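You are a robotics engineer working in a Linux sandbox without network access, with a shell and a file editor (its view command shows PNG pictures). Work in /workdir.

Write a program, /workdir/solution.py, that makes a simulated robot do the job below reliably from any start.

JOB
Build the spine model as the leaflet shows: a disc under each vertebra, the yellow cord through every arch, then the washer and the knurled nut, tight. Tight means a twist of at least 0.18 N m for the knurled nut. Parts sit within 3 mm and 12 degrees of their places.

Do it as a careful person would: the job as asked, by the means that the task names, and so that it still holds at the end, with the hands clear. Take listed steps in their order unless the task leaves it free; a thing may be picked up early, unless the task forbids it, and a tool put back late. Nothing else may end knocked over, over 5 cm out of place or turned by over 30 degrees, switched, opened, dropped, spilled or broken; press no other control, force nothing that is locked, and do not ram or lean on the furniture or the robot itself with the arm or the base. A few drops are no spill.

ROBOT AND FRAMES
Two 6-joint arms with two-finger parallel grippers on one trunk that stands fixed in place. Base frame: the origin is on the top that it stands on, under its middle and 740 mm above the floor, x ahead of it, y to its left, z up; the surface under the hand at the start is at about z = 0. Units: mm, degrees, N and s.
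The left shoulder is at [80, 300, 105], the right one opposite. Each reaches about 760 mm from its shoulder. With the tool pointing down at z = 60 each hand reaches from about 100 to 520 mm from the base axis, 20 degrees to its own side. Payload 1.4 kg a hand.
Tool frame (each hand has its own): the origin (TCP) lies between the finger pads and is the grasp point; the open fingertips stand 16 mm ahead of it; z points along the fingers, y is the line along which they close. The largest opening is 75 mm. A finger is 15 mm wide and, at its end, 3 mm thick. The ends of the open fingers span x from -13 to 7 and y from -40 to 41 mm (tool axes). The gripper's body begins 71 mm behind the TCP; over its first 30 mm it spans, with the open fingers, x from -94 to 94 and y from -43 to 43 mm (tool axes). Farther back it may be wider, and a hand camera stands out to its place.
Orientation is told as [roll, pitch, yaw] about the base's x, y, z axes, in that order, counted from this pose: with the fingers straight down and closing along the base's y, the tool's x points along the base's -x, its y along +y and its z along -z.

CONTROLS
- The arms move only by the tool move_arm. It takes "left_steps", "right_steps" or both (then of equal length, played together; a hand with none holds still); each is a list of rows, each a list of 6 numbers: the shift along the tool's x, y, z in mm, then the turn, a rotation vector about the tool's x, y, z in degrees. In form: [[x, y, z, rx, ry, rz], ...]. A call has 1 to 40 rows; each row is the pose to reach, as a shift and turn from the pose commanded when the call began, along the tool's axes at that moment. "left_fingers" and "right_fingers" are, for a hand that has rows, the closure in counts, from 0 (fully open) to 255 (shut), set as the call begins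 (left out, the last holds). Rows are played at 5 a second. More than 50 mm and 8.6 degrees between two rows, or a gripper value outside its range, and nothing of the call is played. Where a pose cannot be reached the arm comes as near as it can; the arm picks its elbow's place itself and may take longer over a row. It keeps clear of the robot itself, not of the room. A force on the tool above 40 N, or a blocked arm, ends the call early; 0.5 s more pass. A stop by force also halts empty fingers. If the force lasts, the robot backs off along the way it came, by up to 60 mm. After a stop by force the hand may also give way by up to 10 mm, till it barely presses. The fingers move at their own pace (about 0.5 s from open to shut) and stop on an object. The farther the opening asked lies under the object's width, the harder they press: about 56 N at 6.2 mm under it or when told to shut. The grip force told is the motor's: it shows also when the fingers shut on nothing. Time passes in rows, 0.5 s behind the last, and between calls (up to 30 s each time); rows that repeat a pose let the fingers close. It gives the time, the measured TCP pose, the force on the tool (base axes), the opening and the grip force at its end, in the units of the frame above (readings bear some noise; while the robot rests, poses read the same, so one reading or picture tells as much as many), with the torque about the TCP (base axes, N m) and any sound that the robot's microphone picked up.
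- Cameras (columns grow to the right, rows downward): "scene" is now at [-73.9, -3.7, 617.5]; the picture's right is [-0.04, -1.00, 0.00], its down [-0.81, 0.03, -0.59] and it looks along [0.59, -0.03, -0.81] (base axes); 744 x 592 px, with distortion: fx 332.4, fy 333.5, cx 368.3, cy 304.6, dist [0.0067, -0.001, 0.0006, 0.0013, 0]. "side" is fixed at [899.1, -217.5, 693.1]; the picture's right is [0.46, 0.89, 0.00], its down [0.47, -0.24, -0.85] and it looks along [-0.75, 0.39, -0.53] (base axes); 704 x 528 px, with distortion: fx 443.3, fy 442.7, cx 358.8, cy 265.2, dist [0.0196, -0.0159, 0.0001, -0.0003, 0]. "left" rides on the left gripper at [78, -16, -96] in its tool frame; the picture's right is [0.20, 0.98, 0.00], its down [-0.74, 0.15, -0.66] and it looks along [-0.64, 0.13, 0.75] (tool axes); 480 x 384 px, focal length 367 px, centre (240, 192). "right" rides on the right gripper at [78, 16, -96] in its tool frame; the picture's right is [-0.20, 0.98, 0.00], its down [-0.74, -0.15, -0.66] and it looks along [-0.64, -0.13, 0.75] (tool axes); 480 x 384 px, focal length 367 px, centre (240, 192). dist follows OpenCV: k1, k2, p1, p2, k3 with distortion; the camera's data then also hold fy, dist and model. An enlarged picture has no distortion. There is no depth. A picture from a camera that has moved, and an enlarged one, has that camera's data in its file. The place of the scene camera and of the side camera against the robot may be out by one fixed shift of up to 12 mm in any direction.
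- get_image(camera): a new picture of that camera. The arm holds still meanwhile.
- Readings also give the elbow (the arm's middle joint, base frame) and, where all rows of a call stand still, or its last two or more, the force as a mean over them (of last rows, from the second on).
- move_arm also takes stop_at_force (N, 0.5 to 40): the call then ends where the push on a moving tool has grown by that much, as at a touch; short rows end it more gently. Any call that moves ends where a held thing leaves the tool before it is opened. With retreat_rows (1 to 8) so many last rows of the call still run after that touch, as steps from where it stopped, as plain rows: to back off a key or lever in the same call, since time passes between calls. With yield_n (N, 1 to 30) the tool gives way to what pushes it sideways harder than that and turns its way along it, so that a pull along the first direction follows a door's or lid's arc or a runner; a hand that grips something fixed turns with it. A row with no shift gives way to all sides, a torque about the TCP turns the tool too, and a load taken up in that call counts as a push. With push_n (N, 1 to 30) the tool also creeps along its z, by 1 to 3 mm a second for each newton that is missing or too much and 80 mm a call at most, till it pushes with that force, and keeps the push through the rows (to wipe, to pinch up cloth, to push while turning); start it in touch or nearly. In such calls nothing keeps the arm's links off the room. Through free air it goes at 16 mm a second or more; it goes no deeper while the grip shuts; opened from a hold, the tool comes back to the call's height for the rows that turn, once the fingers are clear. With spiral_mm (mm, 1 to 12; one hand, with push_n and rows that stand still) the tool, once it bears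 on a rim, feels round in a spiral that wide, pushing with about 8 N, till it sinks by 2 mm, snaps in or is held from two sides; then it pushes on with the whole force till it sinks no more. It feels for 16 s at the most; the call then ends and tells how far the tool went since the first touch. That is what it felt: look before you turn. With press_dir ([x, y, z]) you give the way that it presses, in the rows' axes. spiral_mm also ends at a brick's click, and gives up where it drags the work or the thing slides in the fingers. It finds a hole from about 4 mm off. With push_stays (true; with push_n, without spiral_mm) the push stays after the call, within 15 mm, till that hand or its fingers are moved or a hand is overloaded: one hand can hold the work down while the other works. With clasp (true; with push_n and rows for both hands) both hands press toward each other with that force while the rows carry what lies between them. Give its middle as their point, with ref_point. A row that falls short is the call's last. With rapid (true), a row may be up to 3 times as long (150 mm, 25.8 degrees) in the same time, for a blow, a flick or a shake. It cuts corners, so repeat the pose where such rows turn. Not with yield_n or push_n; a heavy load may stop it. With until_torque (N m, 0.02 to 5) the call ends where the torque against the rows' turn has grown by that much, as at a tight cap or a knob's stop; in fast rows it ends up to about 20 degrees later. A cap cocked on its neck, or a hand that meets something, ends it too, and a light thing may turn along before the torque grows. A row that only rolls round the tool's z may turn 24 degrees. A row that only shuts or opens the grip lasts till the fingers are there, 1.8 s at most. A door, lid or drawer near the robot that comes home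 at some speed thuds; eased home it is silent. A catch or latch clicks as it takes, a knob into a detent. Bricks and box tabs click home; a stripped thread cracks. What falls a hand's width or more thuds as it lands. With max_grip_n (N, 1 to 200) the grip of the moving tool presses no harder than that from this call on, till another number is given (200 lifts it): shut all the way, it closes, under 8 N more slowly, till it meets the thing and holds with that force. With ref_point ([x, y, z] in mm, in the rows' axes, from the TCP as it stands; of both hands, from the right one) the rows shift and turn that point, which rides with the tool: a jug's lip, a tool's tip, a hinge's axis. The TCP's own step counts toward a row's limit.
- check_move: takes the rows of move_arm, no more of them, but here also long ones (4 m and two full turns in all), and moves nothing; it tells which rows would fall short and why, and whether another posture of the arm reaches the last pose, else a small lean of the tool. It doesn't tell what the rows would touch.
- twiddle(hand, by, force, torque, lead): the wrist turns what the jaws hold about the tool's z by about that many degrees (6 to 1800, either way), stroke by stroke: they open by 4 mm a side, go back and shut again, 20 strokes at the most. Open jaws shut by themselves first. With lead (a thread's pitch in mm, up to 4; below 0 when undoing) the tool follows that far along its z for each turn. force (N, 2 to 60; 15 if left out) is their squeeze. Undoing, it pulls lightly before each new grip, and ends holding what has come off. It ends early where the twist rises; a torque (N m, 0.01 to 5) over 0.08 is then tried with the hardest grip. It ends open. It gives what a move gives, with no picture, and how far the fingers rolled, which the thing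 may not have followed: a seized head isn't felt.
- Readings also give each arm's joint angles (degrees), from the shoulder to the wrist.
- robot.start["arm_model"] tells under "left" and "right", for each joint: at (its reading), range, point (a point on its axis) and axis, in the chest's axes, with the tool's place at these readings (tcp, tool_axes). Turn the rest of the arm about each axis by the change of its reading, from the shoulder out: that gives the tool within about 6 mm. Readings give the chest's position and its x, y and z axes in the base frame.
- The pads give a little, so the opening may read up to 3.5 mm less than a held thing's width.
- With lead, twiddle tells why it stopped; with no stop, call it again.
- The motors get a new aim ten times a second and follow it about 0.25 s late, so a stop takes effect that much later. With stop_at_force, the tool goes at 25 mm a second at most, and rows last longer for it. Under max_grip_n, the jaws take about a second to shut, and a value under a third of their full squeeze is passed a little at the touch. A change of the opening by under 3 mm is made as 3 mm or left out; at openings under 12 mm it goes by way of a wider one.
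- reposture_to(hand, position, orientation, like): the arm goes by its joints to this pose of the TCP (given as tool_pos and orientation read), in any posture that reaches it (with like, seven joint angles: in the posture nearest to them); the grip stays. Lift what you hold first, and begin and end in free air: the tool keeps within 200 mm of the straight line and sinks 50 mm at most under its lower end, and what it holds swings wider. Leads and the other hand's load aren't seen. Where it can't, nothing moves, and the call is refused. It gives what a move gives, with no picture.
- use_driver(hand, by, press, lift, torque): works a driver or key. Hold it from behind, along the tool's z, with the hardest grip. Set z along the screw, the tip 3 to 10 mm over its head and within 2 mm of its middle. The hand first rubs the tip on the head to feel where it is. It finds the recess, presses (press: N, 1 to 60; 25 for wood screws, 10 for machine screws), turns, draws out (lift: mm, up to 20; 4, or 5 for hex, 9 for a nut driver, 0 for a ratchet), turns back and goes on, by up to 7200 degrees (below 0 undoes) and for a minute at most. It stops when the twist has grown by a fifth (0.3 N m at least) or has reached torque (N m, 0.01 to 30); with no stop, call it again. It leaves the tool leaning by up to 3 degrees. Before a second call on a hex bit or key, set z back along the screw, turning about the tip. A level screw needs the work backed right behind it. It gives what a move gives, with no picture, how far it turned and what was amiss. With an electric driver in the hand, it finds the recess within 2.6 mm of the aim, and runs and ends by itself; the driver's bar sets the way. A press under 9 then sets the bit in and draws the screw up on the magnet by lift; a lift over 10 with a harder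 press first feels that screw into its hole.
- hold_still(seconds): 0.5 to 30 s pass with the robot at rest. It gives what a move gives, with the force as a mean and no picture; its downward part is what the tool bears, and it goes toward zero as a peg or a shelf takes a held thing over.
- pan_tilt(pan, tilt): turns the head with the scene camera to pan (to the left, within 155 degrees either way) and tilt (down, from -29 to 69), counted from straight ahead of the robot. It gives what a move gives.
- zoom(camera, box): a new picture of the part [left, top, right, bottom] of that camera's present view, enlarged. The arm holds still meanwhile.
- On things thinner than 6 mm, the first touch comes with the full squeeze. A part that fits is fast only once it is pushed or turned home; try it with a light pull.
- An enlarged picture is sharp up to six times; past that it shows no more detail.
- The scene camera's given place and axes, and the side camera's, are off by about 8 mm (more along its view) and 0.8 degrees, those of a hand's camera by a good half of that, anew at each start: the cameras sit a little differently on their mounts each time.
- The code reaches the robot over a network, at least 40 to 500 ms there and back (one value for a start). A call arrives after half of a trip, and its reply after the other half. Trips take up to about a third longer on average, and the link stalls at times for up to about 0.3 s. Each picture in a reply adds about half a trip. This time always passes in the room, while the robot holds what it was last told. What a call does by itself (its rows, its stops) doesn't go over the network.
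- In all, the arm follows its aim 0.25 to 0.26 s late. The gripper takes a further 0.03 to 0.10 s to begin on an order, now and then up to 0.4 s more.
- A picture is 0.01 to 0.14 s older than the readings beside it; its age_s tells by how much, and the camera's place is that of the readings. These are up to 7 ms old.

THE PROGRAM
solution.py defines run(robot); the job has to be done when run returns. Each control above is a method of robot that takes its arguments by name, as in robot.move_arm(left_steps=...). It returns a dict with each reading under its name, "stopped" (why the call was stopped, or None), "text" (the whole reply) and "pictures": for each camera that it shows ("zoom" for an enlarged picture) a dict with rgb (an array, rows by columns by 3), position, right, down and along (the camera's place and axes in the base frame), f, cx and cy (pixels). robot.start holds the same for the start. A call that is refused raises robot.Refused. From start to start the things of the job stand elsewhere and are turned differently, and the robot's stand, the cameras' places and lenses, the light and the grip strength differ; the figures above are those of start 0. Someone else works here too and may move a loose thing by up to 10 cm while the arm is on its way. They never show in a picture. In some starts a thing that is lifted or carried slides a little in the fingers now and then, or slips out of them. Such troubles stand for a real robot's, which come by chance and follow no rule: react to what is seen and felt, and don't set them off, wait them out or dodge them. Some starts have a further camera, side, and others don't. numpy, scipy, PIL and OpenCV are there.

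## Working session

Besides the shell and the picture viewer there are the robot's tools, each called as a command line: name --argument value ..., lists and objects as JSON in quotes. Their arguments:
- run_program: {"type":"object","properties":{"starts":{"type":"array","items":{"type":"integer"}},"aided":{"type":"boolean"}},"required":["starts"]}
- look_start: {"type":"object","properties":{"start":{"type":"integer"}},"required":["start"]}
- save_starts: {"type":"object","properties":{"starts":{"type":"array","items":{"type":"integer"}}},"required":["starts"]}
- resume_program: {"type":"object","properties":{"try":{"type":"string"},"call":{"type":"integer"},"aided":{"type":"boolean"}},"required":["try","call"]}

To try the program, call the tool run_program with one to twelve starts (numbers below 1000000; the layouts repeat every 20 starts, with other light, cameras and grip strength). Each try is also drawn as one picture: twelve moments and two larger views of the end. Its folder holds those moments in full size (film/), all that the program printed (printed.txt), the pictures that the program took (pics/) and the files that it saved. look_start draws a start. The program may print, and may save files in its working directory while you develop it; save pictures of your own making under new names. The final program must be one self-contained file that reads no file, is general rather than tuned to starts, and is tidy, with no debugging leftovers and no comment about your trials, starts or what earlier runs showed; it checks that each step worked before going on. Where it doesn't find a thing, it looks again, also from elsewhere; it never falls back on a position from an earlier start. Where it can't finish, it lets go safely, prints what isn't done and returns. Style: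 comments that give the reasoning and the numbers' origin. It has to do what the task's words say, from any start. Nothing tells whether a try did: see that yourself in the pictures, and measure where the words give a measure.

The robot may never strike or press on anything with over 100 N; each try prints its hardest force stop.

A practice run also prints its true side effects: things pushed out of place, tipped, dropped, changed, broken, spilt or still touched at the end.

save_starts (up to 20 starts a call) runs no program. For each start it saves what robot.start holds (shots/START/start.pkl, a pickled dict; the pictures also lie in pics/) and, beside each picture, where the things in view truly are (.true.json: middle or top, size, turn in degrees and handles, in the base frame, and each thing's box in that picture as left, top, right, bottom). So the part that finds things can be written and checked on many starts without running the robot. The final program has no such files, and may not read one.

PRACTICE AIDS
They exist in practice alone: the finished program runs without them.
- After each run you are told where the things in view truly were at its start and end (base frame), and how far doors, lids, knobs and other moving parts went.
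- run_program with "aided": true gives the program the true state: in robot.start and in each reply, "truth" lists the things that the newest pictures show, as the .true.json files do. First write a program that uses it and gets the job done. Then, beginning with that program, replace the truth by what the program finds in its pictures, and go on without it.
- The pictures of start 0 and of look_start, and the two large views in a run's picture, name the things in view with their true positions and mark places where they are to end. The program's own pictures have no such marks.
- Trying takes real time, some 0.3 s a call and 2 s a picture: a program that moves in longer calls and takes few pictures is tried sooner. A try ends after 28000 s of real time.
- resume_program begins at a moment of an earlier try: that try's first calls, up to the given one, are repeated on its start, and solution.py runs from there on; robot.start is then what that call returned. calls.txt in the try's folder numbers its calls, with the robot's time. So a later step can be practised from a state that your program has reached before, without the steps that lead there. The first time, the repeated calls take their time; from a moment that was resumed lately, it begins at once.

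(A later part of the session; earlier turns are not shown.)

```bash
cd /workdir; cat src/70_bench.py src/40_space.py
```

```text
# --------------------------------------------------------------- the bench

class Bench:
    """What is known of the table, and the looking and travelling that keeps it known."""

    def __init__(self, robot):
        self.link = Link(robot)
        self.arms = [Arm(self.link, name) for name in ('left', 'right')]
        self.scene = Camera(self.link, 'scene')
        self.eyes = {arm: Camera(self.link, arm.name, arm) for arm in self.arms}
        self.mat = self.leaflet = self.equipment = self.stand = None
        self.base = None                # the stand's base plate as the scene camera sees it
        self.loose, self.stack = [], []

    def other(self, arm):
        return self.arms[arm is self.arms[0]]

    def things(self, arm, but=()):
        """All that this arm has to keep clear of, but for some parts or shapes."""
        things = [(POST, np.eye(4)), (CLOTH, self.mat), (EQUIPMENT, self.equipment),
                  (LEAFLET, self.leaflet @ rigid(turn=(0, LEAFLET_LEAN, 0)))]
        things += [(shape, self.stand) for shape in (ROD, CORD, PEDESTAL) if shape not in but]
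        things += [(part.kind.shape, part.pose) for part in self.loose + self.stack if part not in but]
        other = self.other(arm)
        return things if other in but else things + [other]

    def screens(self, but=()):
        """Centres and radii of balls that stand for what may hide something from a camera."""
        balls = [(centres[0], radii) for centres, radii in (arm_balls(arm, arm.q[None]) for arm in self.arms)]
        things = [(shape, self.stand) for shape in (ROD, CORD, PEDESTAL) if shape not in but]
        things += [(part.kind.shape, part.pose) for part in self.loose + self.stack if part not in but]
        balls += [(apply(pose, shape.balls[:, :3]), shape.balls[:, 3]) for shape, pose in things]
        return np.vstack([centres for centres, _ in balls]), np.concatenate([radii for _, radii in balls])

    def rest(self, arm):
        """A posture swung outward and high, clear of the mat and of the scene camera's view of it."""
        azimuth = 55 * arm.side
        return arm.ik(hand_pose(arm.points[0] * [1, 1, 0] + 230 * level(azimuth) + 260 * UP, 45, azimuth))[0]

    def make_way(self, arm, postures, margin=10.0):
        """Send the other arm to rest if it is near these postures of this one."""
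        other = self.other(arm)
        if arms_apart(arm, postures, other, other.q, load=arm.load).min() < margin:
            other.follow(find_way(other, self.rest(other), self.things(other)))

    def go(self, arm, posture, margin=14.0):
        """Travel to a posture by a free way."""
        self.make_way(arm, posture[None])
        if np.abs(posture - arm.q).max() > 0.5:
            arm.follow(find_way(arm, posture, self.things(arm), margin), 120 if arm.load else 170)

    def vantages(self, arm, point, wishes, margin=20.0, but=()):
        """Those postures that are free and from which the hand's camera sees a point.

        A wish is (distance, tilt, azimuth, dip); dip is the angle by which the point is to
        appear under the fingertips.
        """
        eye = self.eyes[arm].local[:3, 3]
        poses = []
        for distance, tilt, azimuth, dip in wishes:
            ray = apply(rigid(turn=(0, dip, 0)), unit([FINGER_EDGE, 0, 16] - eye))
            poses.append(hand_pose(point, tilt, azimuth) @ rigid(-eye - distance * ray))
        postures, room = arm.ik(np.array(poses))
        postures = postures[room > 4]
        if len(postures):
            postures = postures[clearance(arm, postures, self.things(arm, but), load=arm.load) >= margin]
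        return postures

    def get_ready(self):
        """Raise and swing out both arms, find everything on the table, and calibrate on it."""
        for arm in self.arms:
            if self.stand is None and arm.pose[2, 3] < 150:
                arm.slide(hand_pose(arm.pose[:3, 3] + [-20, 0, 70], 25, 0))
            arm.follow(find_way(arm, self.rest(arm), [] if self.stand is None else self.things(arm)))
        plan = self.overview()
        self.find_surroundings(plan)
        fit, base = self.find_base(plan, 0)
        view = self.scene.look(base[:3, 3] + 200 * UP, 90)
        ways = [base @ rigid(turn=yaw * UP) @ rigid((-BASE_BEHIND, 0, -BASE_TOP / 2)) for yaw in (0, 90, 180, 270)]
        fits = [find_cord_tip(view, apply(stand, CORD_TIP), 10, 1.5)[1] for stand in ways]
        log('base', fit, base[:3, 3], 'cord', np.array(fits))
        if min(fit, max(fits)) < 0.25:
            raise Trouble('the stand is not to be seen')
        self.stand = ways[np.argmax(fits)]
        self.loose = []
        self.calibrate(self.survey(plan), view)
        self.find_surroundings(plan)
        self.base = self.find_base(plan, bearing(self.stand[:3, 0]))[1]

    def find_surroundings(self, plan):
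        mat = rounded(MAT_HALF, 12), (-2, 1, 1)
        score, rough = find_plate(plan, (330, 10, MAT_TOP), *mat, range(-25, 26), 130, 0.4)
        if score < 0.25:
            raise Trouble('the mat is not to be seen')
        self.mat = find_plate(plan, rough[:3, 3], *mat, bearing(rough[:3, 0]) + np.arange(-0.6, 0.7, 0.3), 4, 0.8)[1]
        behind = self.mat @ rigid((MAT_HALF[0] + 30, 0, -MAT_TOP))
        self.leaflet = find_leaflet(self.scene.look(apply(behind, [20, -160, 40]), 130), behind)
        self.equipment = find_equipment(plan, self.mat)
        log('mat', score, self.mat[:3, 3], bearing(self.mat[:3, 0]), apply(np.linalg.inv(self.mat), [self.leaflet[:3, 3], self.equipment[:3, 3]]).ravel())

    def find_base(self, plan, yaw):
        """Fit and pose of the stand's square base plate, turned by about this yaw."""
        plate = np.vstack([rounded([BASE_HALF] * 2, 20) + side * BASE_TOP / 2 * UP for side in (-1, 1)]), NUT.tone
        rough = find_plate(plan, apply(self.mat, BASE_TOP / 2 * UP), *plate, yaw + np.arange(-45, 45, 3), 200, 0.6)[1]
        return find_plate(plan, rough[:3, 3], *plate, bearing(rough[:3, 0]) + np.arange(-3, 3.1, 0.5), 5, 1.2)

    def move_stand(self, motion):
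        self.stand = motion @ self.stand
        for part in self.stack:
            part.pose = motion @ part.pose

    def ground(self, points, margin=0.0):
        """The height of table, mat or base plate under points; the margin widens the upper ones."""
        on_base = np.abs(apply(np.linalg.inv(self.stand), points) - [BASE_BEHIND, 0, 0])[..., :2].max(axis=-1)
        return MAT_TOP * (inside_mat(self.mat, points) > -margin) + BASE_TOP * (on_base < BASE_HALF + margin)

    def resting(self, sighting):
        """The sighted part at the height at which it can rest."""
        part, balls = sighting.part, sighting.kind.shape.balls
        above_lowest = part.top[2] - (apply(part.pose, balls[:, :3])[:, 2] - balls[:, 3]).min()
        for height in (MAT_TOP + BASE_TOP, MAT_TOP, 0):
            part = sighting.at_height(height + above_lowest)
            # A part that leans near an edge has its low side down below that edge.
            if self.ground(part.place, 4 if part.slope < 5 else -25) >= height:
                return part

    def overview(self):
        """Six enlargements by the scene camera that cover all that the arms can reach ahead."""
        return Plan([self.scene.look([x, y, MAT_TOP], 150) for x in (250, 520) for y in (-240, 20, 280)])

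    def survey(self, plan):
        """Look in a plan for the parts that are neither stacked nor known; gives the new sightings."""
        found = {}
        for kind in VERTEBRAE + [DISC, NUT, WASHER]:
            placed = self.loose + self.stack + [arm.load[0] for arm in self.arms if arm.load]
            missing = ORDER.count(kind) - sum(part.kind is kind for part in placed)
            taken = np.array([part.place for part in self.loose] + [self.stand[:3, 3]])
            tops = candidates(plan, kind, self.mat, self.leaflet) if missing else []
            tops = [top for top in tops if np.linalg.norm((taken - top)[:, :2], axis=1).min() > 26
                    and EQUIPMENT.distance(apply(np.linalg.inv(self.equipment), [top]))[0] > -5]
            sightings = []
            for top in tops[:missing + 3]:
                sighting = Sighting(plan.view_of(top), Part(kind, np.eye(4)).with_top(top), 8, 1.2, self.screens())
                if kind in VERTEBRAE:
                    find_yaw(sighting)
                if sighting.convinces(0.15):
                    find_attitude([sighting], sighting.score < 0.55 or inside_mat(self.mat, top) < 25)
                show(kind.name + ('+' if sighting.convinces() else '-'), sighting)
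                sightings += [sighting] * bool(sighting.convinces())
                if sum(sighting.score > 0.62 for sighting in sightings) == missing:
                    break
            for sighting in sorted(sightings, key=lambda s: -s.score)[:missing]:
                self.loose.append(self.resting(sighting))
                found[self.loose[-1]] = sighting
                log('found', kind.name, sighting.score, self.loose[-1].place, self.loose[-1].yaw, self.loose[-1].slope)
        return found

    def review(self):
        """Rest both arms, forget the parts that are no longer where they were, and seek them anew."""
        for arm in self.arms:
            self.go(arm, self.rest(arm))
        plan = self.overview()
        fit, base = self.find_base(plan, bearing(self.base[:3, 0]))
        motion = base @ np.linalg.inv(self.base)
        log('base', fit, (base - self.base)[:3, 3], turn_of(motion)[2])
        # The plate's place and turn repeat to within 1 mm and 1 degree.
        if fit > 0.4 and max(np.linalg.norm((base - self.base)[:3, 3]), abs(turn_of(motion)[2])) > 2.5:
            self.base = base
            self.move_stand(motion)
        for part in list(self.loose):
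            sighting = Sighting(plan.view_of(part.top), part, 5, 1.2, self.screens([part]))
            if sighting.shown > 0.7 and not sighting.convinces():
                show('gone ' + part.kind.name, sighting)
                self.loose.remove(part)
        self.survey(plan)

    def search(self, kind):
        """Seek a missing part, if need be with the hands' cameras, which see behind the stand and the arms."""
        self.review()
        behind = apply(np.linalg.inv(self.mat), self.stand[:3, 3]) * [0, 1, 0] + [120, 0, 0]
        for x, y in ((None, None), (0, 130), (-170, 60), (100, 250), (-100, 280)):
            for arm in self.arms:
                if any(part.kind is kind for part in self.loose):
                    return
                point = apply(self.mat, behind if x is None else [x, y * arm.side, 0])
                wishes = [(distance, tilt, bearing(point - arm.points[0]) - swing * arm.side, 15)
                          for swing in (25, 0) for distance in (280, 240) for tilt in (5, 20, 35)]
                for posture in self.vantages(arm, point, wishes, but=[self.other(arm)])[:1]:
                    self.go(arm, posture)
                    self.survey(Plan([self.eyes[arm].look()]))

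    def calibrate(self, sightings, cord_view):
        """Look at the parts and the stand from many postures, and fit arms and cameras to that."""
        fit = Calibration([self.scene, *self.eyes.values()])
        marks = {part: Landmark(part.top, (15, 15, 0.3 if inside_mat(self.mat, part.place) > 25 else 6))
                 for part in sightings}
        cord = Landmark(apply(self.stand, CORD_TIP), (15, 15, 1.0))
        for part, sighting in sightings.items():
            fit.sights.append((sighting.patch.view, fit.across(sighting.patch, sighting.shift), marks[part], 0))
        from_scene = list(fit.sights)

        def measure(view, screens, reach, scale):
            screens = apply(view.pose, screens[0]), screens[1]
            for part, mark in marks.items():
                if view.camera.arm and view.border(mark.place) > 8:
                    sighting = Sighting(view, part.with_top(mark.place), reach, scale, screens)
                    if sighting.shown > 0.75 and sighting.convinces():
                        fit.note(sighting.patch, sighting.sharpen(1.0, [UP]).shift, mark)
            if view.border(cord.place) > 8:
                patch, score, shift = find_cord_tip(view, cord.place, reach, scale * 1.5, screens)
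                if score > 0.55:
                    fit.note(patch, shift, cord)

        views = [(cord_view, (np.zeros((0, 3)), np.zeros(0)))]
        measure(*views[0], 10, 1.0)
        for arm in self.arms:
            for count, (point, wishes) in enumerate(self.calibration_looks(arm)):
                # Until a few looks are in, the hand may be 25 mm from where it is thought to be.
                margin = 35 if count < 3 else 22
                postures = self.vantages(arm, point, wishes, margin)
                if not len(postures):
                    log('no vantage', count)
                    continue
                self.go(arm, postures[0], margin)
                view = self.eyes[arm].look()
                if not any(tip[0].camera.arm is arm for tip in fit.fingertips):
                    self.measure_fingertips(arm, fit)
                centres, radii = arm_balls(arm, arm.q[None])
                views.append((view, (apply(np.linalg.inv(view.pose), centres[0]), radii)))
                measure(*views[-1], 45 if count < 2 else 20, 0.8)
                fit.solve()
                log('cal', count, arm.pose[:3, 3], len(fit.sights), fit.stray, arm.offset, self.eyes[arm].mount)
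            self.go(arm, self.rest(arm))
        # With all roughly right, every picture is measured anew and finely, now the rod too.
        fit.sights = from_scene
        for view, screens in views:
            measure(view, screens, 4, 2.0)
        fit.solve()
        near = self.stand[:3, 3] + cord.change * [1, 1, 0]
        cuts = [rod_patch(view, near, low, low + 50, 8, 2.5, (apply(view.pose, screens[0]), screens[1]))
                for view, screens in views[1:] for low in (SEAT + 10, ROD_TOP - 70)
                if view.border(near + np.outer([low, low + 50], UP)).min() > 10]
        rod = Landmark(near, (15, 15, 1.0))
        agreed = find_rod(cuts, near, 8) - near
        for patch, outline in cuts:
            expected = np.array([agreed @ patch.axes[0], 0])
            score, shift = patch.locate(outline + np.r_[expected, 0, 0, 0, 0], (1.6, 0))
            show('rod', patch, outline, expected + shift, score)
            if score > 0.5:
                fit.note(patch, expected + shift, rod, ways=1)
        fit.solve()
        log('cal', len(fit.sights), fit.stray, *[(a.offset, self.eyes[a].mount) for a in self.arms], self.scene.mount)
        log('rod', rod.place, 'cord', cord.place - rod.place, bearing(cord.place - rod.place))
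        if fit.stray > 4 or min(sum(sight[0].camera.arm is arm for sight in fit.sights) for arm in self.arms) < 12:
            raise Trouble('the arms could not be calibrated')
        self.stand = rigid([*rod.place[:2], MAT_TOP], bearing(cord.place - rod.place) * UP)
        for part, mark in marks.items():
            part.pose = part.with_top(mark.place).pose

    def calibration_looks(self, arm):
        """Points and wishes for looks that spread over the postures which the job needs."""
        foot = self.stand[:3, 3]
        ahead = bearing(foot - arm.points[0])
        near = apply(self.mat, [0, 140 * arm.side, 0])
        looks = [(foot + 100 * UP, 310, 30, ahead + swing * arm.side) for swing in (0, -25, 35)]
        looks += [(near, 260, tilt, azimuth * arm.side) for tilt, azimuth in ((5, 10), (0, -100), (30, -30), (42, -50))]
        looks += [(foot + 190 * UP, 215, 45, ahead + swing * arm.side) for swing in (-35, 0, 35)]
        return [(point, [(distance + more, tilt + lean, azimuth, dip) for dip in (0, 10, 18)
                         for more in (0, 30, -25) for lean in (0, 8)]) for point, distance, tilt, azimuth in looks]

    def measure_fingertips(self, arm, fit):
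        """The fingertips, seen at two openings, tie the camera to the fingers."""
        for width in (22, 75):
            arm.open_to(width)
            for side in (-1, 1):
                view = self.eyes[arm].look(apply(arm.pose, [4, side * width / 2, 10]), 22)
                patch, score, shift = find_fingertip(view, arm, side)
                if score > 0.4:
                    fit.note_fingertip(patch, shift)
        fit.solve()


# --------------------------------------------------------- keeping clear

# A finger in the tool frame, from pictures of one hand by the other: at each z its
# flared edge's x and its thickness. Its other edge runs straight, at FINGER_EDGE.
FINGER = [(16, -4, 3), (10, -9, 4.5), (5, -13, 5.5), (0, -17, 6.5), (-7, -23, 8), (-15, -31, 10),
          (-25, -42, 13), (-35, -54, 16), (-45, -68, 20), (-58, -91, 24)]
FINGER_EDGE = 7.0
LINK_BALLS = 11         # so many of an arm's balls, the last ones, lie behind the hand
# The hull of its last 36 mm as its own camera shows it, from the inner corner at that edge.
FINGERTIP = np.array([(-1.3, 0, 0), (0, 0, -1.3), (0, 2.5, 0), (-11, 0, 0), (-11, 2.5, 0), (0, -0.5, -16),
                      (0, 5.5, -16), (0, -1, -36), (0, 8.9, -36), (-41, -1, -36)])


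def hand_balls(side, width):
    """Balls (centre, radius) that fill the fingers, the gripper's body and its camera."""
    out = []
    for z, flare, thick in FINGER:
        r = thick / 2
        for x in np.linspace(flare + r, FINGER_EDGE - r, int((FINGER_EDGE - flare) / max(r * 1.3, 4)) + 1):
            out += [(x, s * (width / 2 + r), min(z, 16 - r), r) for s in (-1, 1)]
    out += [(-85, y, -69, 6) for y in range(-24, 25, 8)]
    out += [(x, y, -75, 12) for x in range(-72, 1, 14) for y in (-32, -16, 0, 16, 32)]
    out += [(-84, 0, -96, 15)] + [(-44, 0, z, 32) for z in (-110, -140, -170)]
    out += [(x, -side * (x + 14) * 0.18, -116, 7) for x in range(0, 75, 12)]
    return np.array(out + [(89, -side * 19, -110, 18)])


def arm_balls(arm, postures, width=None, load=None):
    """Centres (for each posture) and radii of the balls of hand and load, then of the links."""
    links = arm.links(postures)
    hand = hand_balls(arm.side, arm.width if width is None else width)
    if load:
        held = load[0].kind.shape.balls
        hand = np.vstack([hand, np.c_[apply(load[1], held[:, :3]), held[:, 3]]])
    p = arm.points
    groups = [(5, apply(arm.tool, hand[:, :3]), hand[:, 3]),
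              (3, np.array([p[3], p[4], p[4] + 25 * arm.axes[4]]), [48, 42, 42]),
              (2, np.linspace(p[2], p[3], 6)[:-1] + [0, 0, 30], [62, 45, 45, 45, 45]),
              (1, np.linspace(p[1], p[2], 5)[1:-1], [45] * 3)]
    centres = [balls @ links[:, j, :3, :3].transpose(0, 2, 1) + links[:, None, j, :3, 3] for j, balls, _ in groups]
    return np.concatenate(centres, axis=1), np.concatenate([radii for *_, radii in groups])


def clearance(arm, postures, things, width=None, load=None, floor=MAT_TOP):
    """For each posture, the least gap up to 40 mm to the things, each a (shape, pose) or the other arm."""
    centres, radii = arm_balls(arm, postures, width, load)
    gaps = np.minimum(centres[..., 2] - floor - radii, 40)
    for thing in things:
        if isinstance(thing, Arm):
            gaps[:, 0] = np.minimum(gaps[:, 0], arms_apart(arm, postures, thing, thing.q, width, load))
            continue
        shape, pose = thing
        local = (centres - pose[:3, 3]) @ pose[:3, :3]
        near = np.maximum(shape.low - local, local - shape.high).max(axis=2) - radii < gaps
        if near.any():
            gaps[near] = np.minimum(gaps[near], shape.distance(local[near]) - np.broadcast_to(radii, near.shape)[near])
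    # The robot's guard also keeps the hand off its own upper arm and off a box round either arm's base.
    elbow = arm.links(postures)[:, 1] @ np.r_[arm.points[2], 1]
    own = [np.linalg.norm(centres - arm.points[1] - s * (elbow[:, None, :3] - arm.points[1]), axis=2) - 55
           for s in (0, 0.2, 0.4, 0.6)]
    own += [beyond(np.abs(centres - arm.points[0] * [1, side, 0]) - [50, 112, 80]) for side in (-1, 1)]
    gaps[:, :-LINK_BALLS] = np.minimum(gaps, np.min(own, axis=0) - radii)[:, :-LINK_BALLS]
    return gaps.min(axis=1)


def arms_apart(arm, postures, other, at, width=None, load=None):
    """The gap to the other arm at a posture, both as it is and as the robot's guard reckons it from the motors."""
    gaps = []
    for as_read in (0, 1):
        mine, my_radii = arm_balls(arm, postures - as_read * arm.offset, width, load)
        theirs, their_radii = arm_balls(other, at[None] - as_read * other.offset, load=other.load)
        theirs, their_radii = np.vstack([theirs[0], other.points[:2]]), np.r_[their_radii, 55, 55]
        apart = cdist(mine.reshape(-1, 3), theirs) - their_radii
        gaps.append((apart.min(axis=1).reshape(len(postures), -1) - my_radii).min(axis=1) - 5)
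    return np.minimum(*gaps)


def dense(way, step=1.5):
    """The corners of a way in joint space, joined by postures this many degrees apart."""
    legs = [np.linspace(a, b, int(np.abs(b - a).max() / step) + 2)[1:] for a, b in zip(way[:-1], way[1:])]
    return np.vstack(legs)


def find_way(arm, goal, things, margin=14.0):
    """Postures from here to the goal that keep the margin, or what the two ends have of it."""
    ends = np.array([arm.q, goal])
    at_ends = clearance(arm, ends, things, load=arm.load)

    def free(a, b):
        way = dense([a, b])
        # The margin is asked in full from 12 degrees away from either end.
        away = np.abs(way[:, None] - ends).max(axis=2) / 12
        needed = np.minimum(margin, (at_ends - 1 + away * (margin - np.minimum(at_ends, 0))).min(axis=1))
        return all((clearance(arm, way[k::4], things, load=arm.load) >= needed[k::4]).all()
                   for k in range(min(4, len(way))))

    if free(*ends):
        return dense(ends)
    # Two trees grow from the ends toward random postures, mostly near the direct way.
    random = np.random.default_rng(0)
    trees = [[[ends[0]]], [[ends[1]]]]
    for attempt in range(700):
        near = ends[0] + random.random() * (ends[1] - ends[0])
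        target = near + random.normal(size=6) * (10 + attempt / 10) + [0, -10, 10, 0, 0, 0]
        if arm.room(target) < 3 or clearance(arm, target[None], things, load=arm.load)[0] < margin:
            continue
        reached = []
        for tree in trees:
            branch = min(tree, key=lambda b: np.abs(b[-1] - target).max())
            for start in (tree[0], branch)[:1 + (branch is not tree[0])]:
                if free(start[-1], target):
                    tree.append(start + [target])
                    reached.append(tree[-1])
                    break
        if len(reached) == 2:
            way = reached[0] + reached[1][-2::-1]
            for k in range(len(way) - 2, 0, -1):
                if free(way[k - 1], way[k + 1]):
                    del way[k]
            return dense(way)
    raise Trouble(f'the {arm.name} arm finds no free way')
```

```bash
cd /workdir; cat src/50_vision.py
```

```text
# ------------------------------------------------------------------ seeing

def picture_pose(picture):
    pose = rigid(picture['position'])
    pose[:3, :3] = Rotation.from_matrix(np.c_[picture['right'], picture['down'], picture['along']]).as_matrix()
    return pose


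class Camera:
    """The scene camera or, with an arm, a hand's camera."""

    def __init__(self, link, name, arm=None):
        self.link, self.name, self.arm = link, name, arm
        picture = link.robot.start['pictures'][name]
        self.size = np.array(picture['rgb'].shape[1::-1])
        self.f, self.middle = picture['f'], np.array([picture['cx'], picture['cy']])
        self.given = self.carried(picture)
        self.mount = np.zeros(6)        # error of the given place, in the camera's own axes

    def carried(self, picture):
        """The picture's given pose against what carries the camera."""
        carrier = self.arm.fk(self.arm.read) if self.arm else np.eye(4)
        return np.linalg.inv(carrier) @ picture_pose(picture)

    @property
    def local(self):
        return self.given @ rigid(self.mount[:3], self.mount[3:])

    @property
    def pose(self):
        return self.arm.pose @ self.local if self.arm else self.local

    def look(self, point=None, half=None):
        """A whole picture, or one enlarged to show this many mm round a point."""
        if point is None:
            return View(self, self.link.call('get_image', camera=self.name)['pictures'][self.name])
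        seen = apply(np.linalg.inv(self.pose), point)
        # Enlarging more than six times shows nothing new.
        share = np.clip(2 * half * self.f * np.linalg.norm(seen) / seen[2] ** 2 / self.size[1], 1 / 6, 1)
        low = np.clip(self.middle + self.f * seen[:2] / seen[2] - share * self.size / 2, 0, (1 - share) * self.size)
        box = [int(v) for v in (*low, *(low + share * self.size))]
        return View(self, self.link.call('zoom', camera=self.name, box=box)['pictures']['zoom'])


class View:
    """A picture. Its pose is worked out anew each time, so it follows the calibration."""

    def __init__(self, camera, picture):
        self.camera, self.rgb, self.f = camera, np.asarray(picture['rgb'], np.uint8), picture['f']
        self.middle = np.array([picture['cx'], picture['cy']]) - 0.5    # given for pixel corners
        self.given = camera.carried(picture)
        self.angles = camera.arm.q - camera.arm.offset if camera.arm else None

    @property
    def local(self):
        return self.given @ rigid(self.camera.mount[:3], self.camera.mount[3:])

    @property
    def pose(self):
        arm = self.camera.arm
        return arm.fk(self.angles + arm.offset) @ self.local if arm else self.local

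    def pixels(self, points):
        seen = apply(np.linalg.inv(self.pose), points)
        return self.middle + self.f * seen[..., :2] / np.maximum(seen[..., 2:], 1)

    def border(self, points):
        """How many pixels inside the picture the points lie."""
        at = self.pixels(points)
        return np.minimum(at, np.array(self.rgb.shape[1::-1]) - 1 - at).min(axis=-1)

    def colours(self, points):
        """The picture resampled at a grid of points."""
        at = self.pixels(points).astype(np.float32)
        stride = np.median(np.linalg.norm(np.diff(at, axis=1), axis=2))
        rgb = cv2.GaussianBlur(self.rgb, (0, 0), min(stride, 20) / 2.5) if stride > 1.3 else self.rgb
        return cv2.remap(rgb, at[..., 0], at[..., 1], cv2.INTER_CUBIC, borderMode=cv2.BORDER_REPLICATE)


def on_level(eye, through, z):
    """Where the ray from the eye through a point reaches height z."""
    return eye + (through - eye) * (z - eye[2]) / (through[2] - eye[2])


class Patch:
    """An upright cut-out of a view round a point, measured in mm at that point's distance.

    Outlines are matched against the direction of its edges, whose strength is capped,
    so neither the light nor the background's contrast matters much.
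    """

    def __init__(self, view, centre, half, scale, tone, screens=None, smear=0.0):
        self.view, self.centre, self.scale = view, np.asarray(centre, float), scale
        self.eye = view.pose[:3, 3]
        self.depth = np.linalg.norm(self.centre - self.eye)
        along = unit(self.centre - self.eye)
        right = unit(np.cross(along, UP))
        self.axes = np.array([right, np.cross(along, right), along])
        self.half = int(half * scale)
        ticks = np.arange(-self.half, self.half + 1) / scale
        self.points = self.point(np.stack(np.meshgrid(ticks, ticks), axis=-1))
        self.rgb = cv2.blur(view.colours(self.points), (1, 2 * int(smear * scale) + 1))
        self.shown = (view.border(self.points) > 2).astype(np.uint8)
        if screens is not None:
            spots, radii, depths = self.circles(screens[0], screens[1] + 1.5)
            hides = (depths > 10) & (depths < self.depth + 10) & (np.abs(spots).max(axis=1) < half + radii)
            for spot, radius in zip(spots[hides] * scale + self.half, radii[hides] * scale):
                cv2.circle(self.shown, (int(spot[0]), int(spot[1])), int(radius), 0, -1)
        smooth = cv2.GaussianBlur(np.log(self.rgb.astype(np.float32) + 12), (0, 0), 1.0)
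        gx, gy = (cv2.Scharr(smooth, -1, k, 1 - k) / 32 for k in (1, 0))
        strength = np.sqrt((gx * gx + gy * gy).mean(axis=2)) + 1e-6
        grain = max(0.008, 3 * np.percentile(strength, 25))
        # Two layers hold an edge's direction without its sign, two the rise of the thing's own tone.
        plain = np.dstack([(gx * gx - gy * gy).mean(axis=2), 2 * (gx * gy).mean(axis=2)])
        rise = np.dstack([gx @ tone, gy @ tone])
        self.toned = np.any(tone)
        self.field = np.dstack([plain / (strength * (strength + grain))[..., None],
                                rise / (np.linalg.norm(rise, axis=2, keepdims=True) + 2 * grain)])
        self.field = (self.field * self.shown[..., None]).astype(np.float32)

    def drop_backdrop(self, earlier):
        """Fade out the edges that an earlier view from the same place, without the thing, shows as well."""
        now, then = (cv2.GaussianBlur(np.log(rgb.astype(np.float32) + 25), (0, 0), 0.7)
                     for rgb in (self.rgb, earlier.colours(self.points)))
        # The exposure differs from picture to picture, the aim by a pixel, and grain adds 3 per cent.
        then += np.median((now - then)[self.shown == self.shown.max()], axis=0)
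        change = np.maximum(now - cv2.dilate(then, None), cv2.erode(then, None) - now).max(axis=2)
        self.field *= np.clip(cv2.dilate(change, None, iterations=2) / 0.04 - 0.75, 0, 1)[..., None]

    def point(self, shift):
        return self.centre + shift @ self.axes[:2]

    def flat(self, points):
        seen = (points - self.eye) @ self.axes.T
        return seen[..., :2] * self.depth / np.maximum(seen[..., 2:], 1)

    def circles(self, centres, radii):
        depth = (centres - self.eye) @ self.axes[2]
        return self.flat(centres), radii * self.depth / np.maximum(depth, 1), depth

    def at(self, image, spots):
        index = np.clip(np.round(spots * self.scale).astype(int) + self.half, 0, 2 * self.half)
        return image[index[:, 1], index[:, 0]]

    def scores(self, outline, reach):
        """The outline's fit, 1 at best, for every shift up to reach (across, down) in mm.

        An outline has a row for each sample: x, y, outward normal, weight, and 1 if the
        thing's tone falls outward there.
        """
        half = self.half - np.round(np.broadcast_to(reach, 2) * self.scale).astype(int)
        spots = outline[:, :2] * self.scale + half
        keep = ((spots >= 0) & (spots < 2 * half)).all(axis=1)
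        spots, (nx, ny, weight, edge) = spots[keep], outline[keep, 2:].T
        signed = 0.5 * edge * self.toned
        values = np.c_[(1 - signed) * (nx * nx - ny * ny), (1 - signed) * 2 * nx * ny, -signed * nx, -signed * ny]
        template = np.zeros((2 * half[1] + 1, 2 * half[0] + 1, 4), np.float32)
        for corner in ((0, 0), (0, 1), (1, 0), (1, 1)):
            cell = spots.astype(int) + corner
            share = (1 - np.abs(spots - cell)).prod(axis=1) * weight / outline[:, 4].sum()
            np.add.at(template, (cell[:, 1], cell[:, 0]), values * share[:, None])
        return cv2.matchTemplate(self.field, template, cv2.TM_CCORR)

    def match(self, outline, reach):
        """The best fit and the shift that gives it."""
        scores = self.scores(outline, reach)
        row, column = np.unravel_index(np.argmax(scores), scores.shape)
        top = np.array([summit(scores[row], column), summit(scores[:, column], row)])
        return scores[row, column], (top - (np.array(scores.shape[::-1]) - 1) / 2) / self.scale

    def adjust(self, outline_of, doubts):
        """The values (mm or degrees, each about 0) that lay an outline finely on the edges near it."""
        outline = outline_of(np.zeros(len(doubts)))
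        outline = outline[self.at(self.shown, outline[:, :2]) > 0]
        if len(outline) < 8:
            return np.zeros(len(doubts))
        spots, normals = outline[:, :2], outline[:, 2:4]
        rates = []
        for change in np.eye(len(doubts)):
            other = outline_of(change)[:, :4]
            other = other[cKDTree(other * [1, 1, 3, 3]).query(outline[:, :4] * [1, 1, 3, 3])[1]]
            rates.append(((other[:, :2] - spots) * unit(normals + other[:, 2:])).sum(axis=1))
        rates = np.clip(np.transpose(rates), -1.3, 1.3)
        ticks = np.arange(-25, 26) / 10
        at = ((spots[:, None] + ticks[:, None] * normals[:, None]) * self.scale + self.half).astype(np.float32)
        across = cv2.remap(cv2.GaussianBlur(self.rgb.astype(np.float32), (0, 0), 0.7), at, None, cv2.INTER_CUBIC)
        steep = (np.gradient(across, 0.1 * self.scale, axis=1) ** 2).mean(axis=2) + 1e-3
        values = np.zeros(len(doubts))
        for window in np.geomspace(1.0, 0.9 / self.scale, 14):
            pull = steep * np.exp(-0.5 * ((ticks - (rates @ values)[:, None]) / window) ** 2) + 1e-12
            # An edge counts in full from about three grey levels a pixel, and is good to 0.3 mm.
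            weight = outline[:, 4] * pull.max(axis=1) / (pull.max(axis=1) + 9) / 0.3 ** 2
            values = np.linalg.solve(rates.T * weight @ rates + np.diag(1 / np.square(doubts)),
                                     rates.T * weight @ (pull @ ticks / pull.sum(axis=1)))
        return values

    def locate(self, outline, reach):
        """The best fit of a rigid outline, and its finely adjusted shift."""
        score, shift = self.match(outline, reach)
        doubts = np.clip(np.broadcast_to(reach, 2), 1e-3, 1)
        return score, shift + self.adjust(lambda more: outline + np.r_[shift + more, 0, 0, 0, 0], doubts)

    def share_shown(self, outline, shift):
        return np.average(self.at(self.shown, outline[:, :2] + shift), weights=outline[:, 4])


def summit(values, index):
    """The top of the parabola through a maximum and its neighbours."""
    if not 0 < index < len(values) - 1:
        return float(index)
    before, top, after = values[index - 1:index + 2]
    return index + 0.5 * (before - after) / min(before - 2 * top + after, -1e-9)


def samples(polygon, weight=1.0, edge=1.0):
    """Outline rows along a closed convex polygon, about one to the mm."""
    sides = np.roll(polygon, -1, axis=0) - polygon
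    along = np.r_[0, np.cumsum(np.linalg.norm(sides, axis=1))]
    count = int(along[-1]) + 8
    at = (np.arange(count) + 0.5) * along[-1] / count
    k = np.searchsorted(along, at) - 1
    spots = polygon[k] + unit(sides[k]) * (at - along[k])[:, None]
    normals = unit(sides[k])[:, ::-1] * [1, -1]
    normals *= np.sign(((spots - polygon.mean(axis=0)) * normals).sum())
    return np.c_[spots, normals, np.full(count, weight * along[-1] / count), np.full(count, edge)]


CIRCLE = level(np.arange(0, 360, 7.5))


def silhouette(clouds):
    """The outline of the union of the convex hulls of some flat point clouds."""
    hulls = [cv2.convexHull(cloud.astype(np.float32))[:, 0].astype(float) for cloud in clouds]
    outline = np.vstack([samples(hull) for hull in hulls])
    low = outline[:, :2].min(axis=0) - 2
    filled = np.zeros(((outline[:, :2].max(axis=0) + 2 - low) * 4).astype(int)[::-1], np.uint8)
    for hull in hulls:
        cv2.fillConvexPoly(filled, np.round((hull - low) * 4).astype(np.int32), 1)
    outside = np.round((outline[:, :2] + 0.5 * outline[:, 2:4] - low) * 4).astype(int)
    return outline[filled[outside[:, 1], outside[:, 0]] == 0]


def rod_clouds(patch, shape, pose):
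    ends = [patch.circles(apply(pose, end.reshape(-1, 3)), shape.radii) for end in (shape.starts, shape.ends)]
    return list(np.hstack([spots[:, None] + radii[:, None, None] * CIRCLE[::2, :2] for spots, radii, _ in ends]))


def part_outline(patch, kind, pose):
    """A part's silhouette, the near rim of its top and the rim of its hole."""
    def ring(half_axes, z):
        return patch.flat(apply(pose, CIRCLE * [*half_axes, 0] + z * UP))

    clouds = [np.vstack([ring(kind.half_axes - inset, z) for inset, z in rings]) for rings in kind.pieces]
    outline = [silhouette(clouds + rod_clouds(patch, kind.shape, pose))]
    # The top's edges fade out as the view gets grazing.
    plain = min(1, 5 * unit(patch.eye - pose[:3, 3] - kind.height * pose[:3, 2]) @ pose[:3, 2] - 0.15)
    if plain > 0:
        rim = samples(ring(kind.half_axes - kind.pieces[-1][-1][0], kind.height), plain * (0.5 if kind.hue is None else 0.2), 0)
        hole = ring([kind.hole] * 2, kind.height)
        inward = unit(np.roll(hole, 1, axis=0) - np.roll(hole, -1, axis=0))[:, ::-1] * [-1, 1]
        outline += [rim[rim[:, 2:4] @ (patch.axes[:2] @ pose[:3, 2]) < 0],
                    np.c_[hole, inward, np.tile([1.3 * plain, kind is DISC], (len(hole), 1))]]
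    return np.vstack(outline)


class Sighting:
    """A part's match in one view, sought up to reach mm from where it is expected."""

    def __init__(self, view, part, reach, scale, screens=None, backdrop=None):
        self.kind, self.reach = part.kind, reach
        shape = part.kind.shape
        extent = np.linalg.norm(np.maximum(-shape.low, shape.high) * [1, 0, 1]) + 6
        # A disc is lighter than the mat, but not than what shows behind it once it is lifted.
        tone = part.kind.tone * (part.kind is not DISC or part.place[2] < 40)
        self.patch = Patch(view, part.top, extent + np.max(reach), scale, tone, screens)
        if backdrop:
            self.patch.drop_backdrop(backdrop)
        self.fit(part.pose)

    def fit(self, pose):
        """Match the part as it is turned in this pose."""
        part = Part(self.kind, pose).with_top(self.patch.centre)
        self.outline = part_outline(self.patch, self.kind, part.pose)
        score, self.shift = self.patch.match(self.outline, self.reach)
        self.shown = self.patch.share_shown(self.outline, self.shift)
        self.score = score / max(self.shown, 0.5)
        self.part = part.with_top(self.patch.point(self.shift))
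        return score

    def sharpen(self, depth=5.0, axes=(), turn=4.0, across=1.0):
        """Fit finely; the distance, told by the apparent size, and the turns may change by about so much."""
        start = self.part

        def changed(values):
            pose = turned(start.pose, values[3:] @ np.reshape(axes, (-1, 3)), start.top)
            return moved(pose, values[:2] @ self.patch.axes[:2] + values[2] * unit(start.top - self.patch.eye))

        values = self.patch.adjust(lambda v: part_outline(self.patch, self.kind, changed(v)),
                                   [across, 1, depth] + [turn] * len(axes))
        self.part = Part(self.kind, changed(values))
        self.shift = self.patch.flat(self.part.top)
        self.outline = part_outline(self.patch, self.kind, self.part.pose) - np.r_[self.shift, 0, 0, 0, 0]
        return self

    def at_height(self, z):
        """The part slid along the line of sight until its top is at height z."""
        return self.part.with_top(on_level(self.patch.eye, self.part.top, z))

    def colour(self, radius, percentile=50):
        """Hue, saturation and value on a circle round the hole."""
        spots = self.patch.flat(apply(self.part.pose, CIRCLE * radius + self.kind.height * UP))
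        shown = self.patch.at(self.patch.shown, spots) > 0
        rgb = np.percentile(self.patch.at(self.patch.rgb, spots[shown] if shown.any() else spots), percentile, axis=0)
        return cv2.cvtColor(np.uint8([[rgb]]), cv2.COLOR_RGB2HSV)[0, 0].astype(float)

    def convinces(self, least=0.5):
        """Whether the outline fits and the top has the right colour."""
        hue, saturation, value = self.colour(9)
        if self.kind.hue is not None:
            nearest = min(VERTEBRAE, key=lambda kind: abs(wrap(2 * (kind.hue - hue))))
            return self.score > least and saturation > 80 and nearest is self.kind
        dark = value < 0.52 * self.colour(self.kind.radius + 6, 80)[2]
        return self.score > least and (dark if self.kind is NUT else not dark and saturation < 80)


def orient(sightings, axes, steps):
    """Turn a part about these axes, by ever finer steps, while its sightings fit it better."""
    def total(pose):
        return np.mean([sighting.fit(pose) for sighting in sightings])

    best = sightings[0].part.pose
    score = total(best)
    for step in steps:
        for _ in range(4):
            poses = [rigid(turn=way * step * np.array(axis)) @ best for axis in axes for way in (-1, 1)]
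            scores = [total(pose) for pose in poses]
            if max(scores) <= score:
                break
            best, score = poses[np.argmax(scores)], max(scores)
    return total(best)


def find_yaw(sighting):
    poses = [rigid(turn=yaw * UP) for yaw in range(0, 360, 12)]
    sighting.fit(max(poses, key=sighting.fit))


def find_attitude(sightings, may_lean):
    """Refine a lying part's turn; it counts as leaning only if that fits clearly better."""
    yaw = [UP] if sightings[0].kind in VERTEBRAE else []
    first = sightings[0].part
    for sighting in sightings:
        sighting.fit(rigid(turn=first.yaw * UP))
    flat_score = orient(sightings, yaw, (6, 3, 1.5) if yaw else ())
    best = sightings[0].part.pose
    if may_lean:
        leaning = [first.pose] + [rigid(turn=22 * axis) @ best for axis in level(np.arange(0, 360, 45))]
        sightings[0].fit(max(leaning, key=lambda pose: sum(sighting.fit(pose) for sighting in sightings)))
        score = orient(sightings, yaw + [(1, 0, 0), (0, 1, 0)], (8, 4, 2))
        if score > flat_score + 0.04 and sightings[0].part.slope > 9:
            best = sightings[0].part.pose
    for sighting in sightings:
        sighting.fit(best)


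class Plan:
    """Several views joined into one that looks straight down."""

    pose = rigid((-1e3, 0, 1e6))

    def __init__(self, views):
        self.views = views

    def border(self, points):
        return np.max([view.border(points) for view in self.views], axis=0)

    def colours(self, points):
        best = np.argmax([view.border(points) for view in self.views], axis=0)
        return np.choose(best[..., None], [view.colours(points) for view in self.views])

    def view_of(self, point):
        return max(self.views, key=lambda view: view.border(point))


def rounded(half_sides, corner):
    """The rim of a rectangle with round corners."""
    return CIRCLE * corner + np.sign(CIRCLE + 1e-6) * [half_sides[0] - corner, half_sides[1] - corner, 0]


def find_plate(plan, near, rim, tone, yaws, reach, scale):
    """Fit and pose of a level plate; what lies above or below the height of near shows shifted in the plan."""
    patch = Patch(plan, near, np.linalg.norm(rim.max(axis=0)) + reach + 4, scale, np.float32(tone))
    ray = near - plan.views[0].pose[:3, 3]
    rims = [apply(rigid(near, yaw * UP), rim) - rim[:, 2:] * ray / ray[2] for yaw in yaws]
    fits = [(*patch.match(silhouette([patch.flat(rim)]), reach), yaw) for rim, yaw in zip(rims, yaws)]
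    score, shift, yaw = max(fits, key=lambda fit: fit[0])
    return score, rigid(patch.point(shift), yaw * UP)


def find_leaflet(view, near):
    """The leaflet's pose, from the black square of its last picture."""
    square = apply(near @ rigid(turn=(0, LEAFLET_LEAN - 90, 0)), rounded((35.5, 35.5), 11) + [48, -160, 0])
    patch = Patch(view, square.mean(axis=0), 160, 0.6, NUT.tone)
    score, shift = patch.match(silhouette([patch.flat(square)]), (110, 25))
    show('leaflet', patch, silhouette([patch.flat(square)]), shift, score)
    return moved(near, (score > 0.4) * (on_level(patch.eye, patch.point(shift), patch.centre[2]) - patch.centre))


def find_equipment(plan, mat):
    """The pose of the equipment right of the mat, from the dark line along its foot."""
    across = np.arange(-MAT_HALF[1] - 90, -MAT_HALF[1] + 10)
    grid = np.dstack(np.meshgrid(np.arange(-120, 300, 2.0), across, 0.0, indexing='ij'))
    light = np.median(np.log(plan.colours(apply(mat, grid))[..., 0] + 12.0), axis=0)
    dip = (np.minimum(np.roll(light, 12), np.roll(light, -12)) - light)[12:-12]
    return mat @ rigid((0, across[12 + np.nonzero(dip >= dip.max() - abs(dip.max()) / 4)[0][-1]], 0))


def find_cord_tip(view, tip, reach, scale, screens=None):
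    """Patch, fit and shift of the cord's last 25 mm; it tapers over the last 9."""
    patch = Patch(view, tip, reach + 28, scale, hue_tone(25), screens)
    rings = [(np.cos(a), 9 * np.sin(a) - 9) for a in np.linspace(0, np.pi / 2, 8)] + [(1, -60)]
    outline = silhouette([patch.flat(np.vstack([tip + r * CORD_RADIUS * CIRCLE + z * UP for r, z in rings]))])
    outline = outline[outline[:, 1] < 22]
    outline[outline[:, 1] < 5, 4] *= 2          # only the end tells the height
    score, shift = patch.locate(outline, reach)
    show('cord', patch, outline, shift, score)
    return patch, score, shift


def candidates(plan, kind, mat, leaflet):
    """The likeliest places of a part's top, from its hole and its colour or rim."""
    patch = Patch(plan, apply(mat, [70, 30, kind.height]), 410, 1.0, kind.tone)
    outline = [samples(kind.hole * CIRCLE[:, :2], 3.0, kind is DISC) * [1, 1, -1, -1, 1, 1]]
    if kind.hue is None:
        outline.append(samples((kind.radius - 0.5) * CIRCLE[:, :2]))
    scores = patch.scores(np.vstack(outline), 385)
    if kind.hue is not None:
        hue, saturation, _ = cv2.split(cv2.cvtColor(patch.rgb, cv2.COLOR_RGB2HSV))
        alike = np.clip(1.5 - np.abs(wrap(2.0 * hue - 2 * kind.hue)) / 16, 0, 1) * (saturation > 90)
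        scores = scores + cv2.blur(alike, (25, 25))[25:-25, 25:-25] - 0.7
    rows, columns = np.nonzero((scores == ndimage.maximum_filter(scores, 31)) & (scores > 0.12))
    places = patch.point(np.c_[columns, rows] - 385.0)[np.argsort(-scores[rows, columns])]
    # The leaflet shows look-alikes of every part; in the plan it fans out behind its foot.
    behind, beside, _ = apply(np.linalg.inv(leaflet), places).T
    return places[(behind < 3) | (np.abs(beside) > 210 + 0.25 * behind)]


def inside_mat(mat, point):
    """How far inside the mat's edge a point lies."""
    return (MAT_HALF - np.abs(apply(np.linalg.inv(mat), point)[..., :2])).min(axis=-1)


def rod_patch(view, foot, low, high, reach, scale, screens=None):
    """Patch and outline of the rod between two heights; smearing it lengthwise smooths the thread."""
    patch = Patch(view, foot + (low + high) / 2 * UP, max((high - low) / 2 + 1, reach + 6), scale, WASHER.tone, screens, 1.0)
    heights = np.arange(low, high)
    spots, radii, _ = patch.circles(foot + np.outer(heights, UP), np.where(heights > THREAD_START, THREAD_RADIUS, ROD_RADIUS))
    return patch, np.array([[x + side * r, y, side, 0, 1, 0] for (x, y), r in zip(spots, radii) for side in (-1, 1)])


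def locate_rod(patch, outline, reach):
    """Fit and shift of the rod in one patch; a strip of the cord behind it may be as wide, but is yellow."""
    fits = patch.scores(outline, (reach, 0))[0]
    columns = np.arange(len(fits)) - len(fits) // 2
    colourful = cv2.cvtColor(patch.rgb, cv2.COLOR_RGB2HSV)[:, patch.half + columns, 1].mean(axis=0) / 255
    rough = np.array([columns[np.argmax(fits - colourful / 2 - np.abs(columns) / patch.scale / 100)] / patch.scale, 0])
    score, shift = patch.locate(outline + np.r_[rough, 0, 0, 0, 0], (0.6, 0))
    return score / max(patch.share_shown(outline, rough), 0.4), rough + shift


def find_rod(cuts, near, reach):
    """The place on which several patches of the rod agree; one alone is easily misled by the cord."""
    ticks = np.arange(-reach, reach, 0.2)
    shifts = np.array([(x, y, 0) for x in ticks for y in ticks])
    total = 0
    for patch, outline in cuts:
        fits = patch.scores(outline, (reach, 0))[0]
        total += np.interp(shifts @ patch.axes[0], (np.arange(len(fits)) - len(fits) // 2) / patch.scale, fits, 0, 0)
    return near + shifts[np.argmax(total)]


def find_fingertip(view, arm, side):
    """Patch, fit and shift of one fingertip of the hand that carries the camera."""
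    inner = side * arm.width / 2
    patch = Patch(view, apply(arm.pose, [FINGER_EDGE, inner, 16]), 30, 3.0, NUT.tone)
    outline = silhouette([patch.flat(apply(arm.pose, FINGERTIP * [1, side, 1] + [FINGER_EDGE, inner, 16]))])
    outline = outline[np.linalg.norm(outline[:, :2], axis=1) < 14]
    score, shift = patch.locate(outline, 14)
    show('tip', patch, outline, shift, score)
    return patch, score, shift
```

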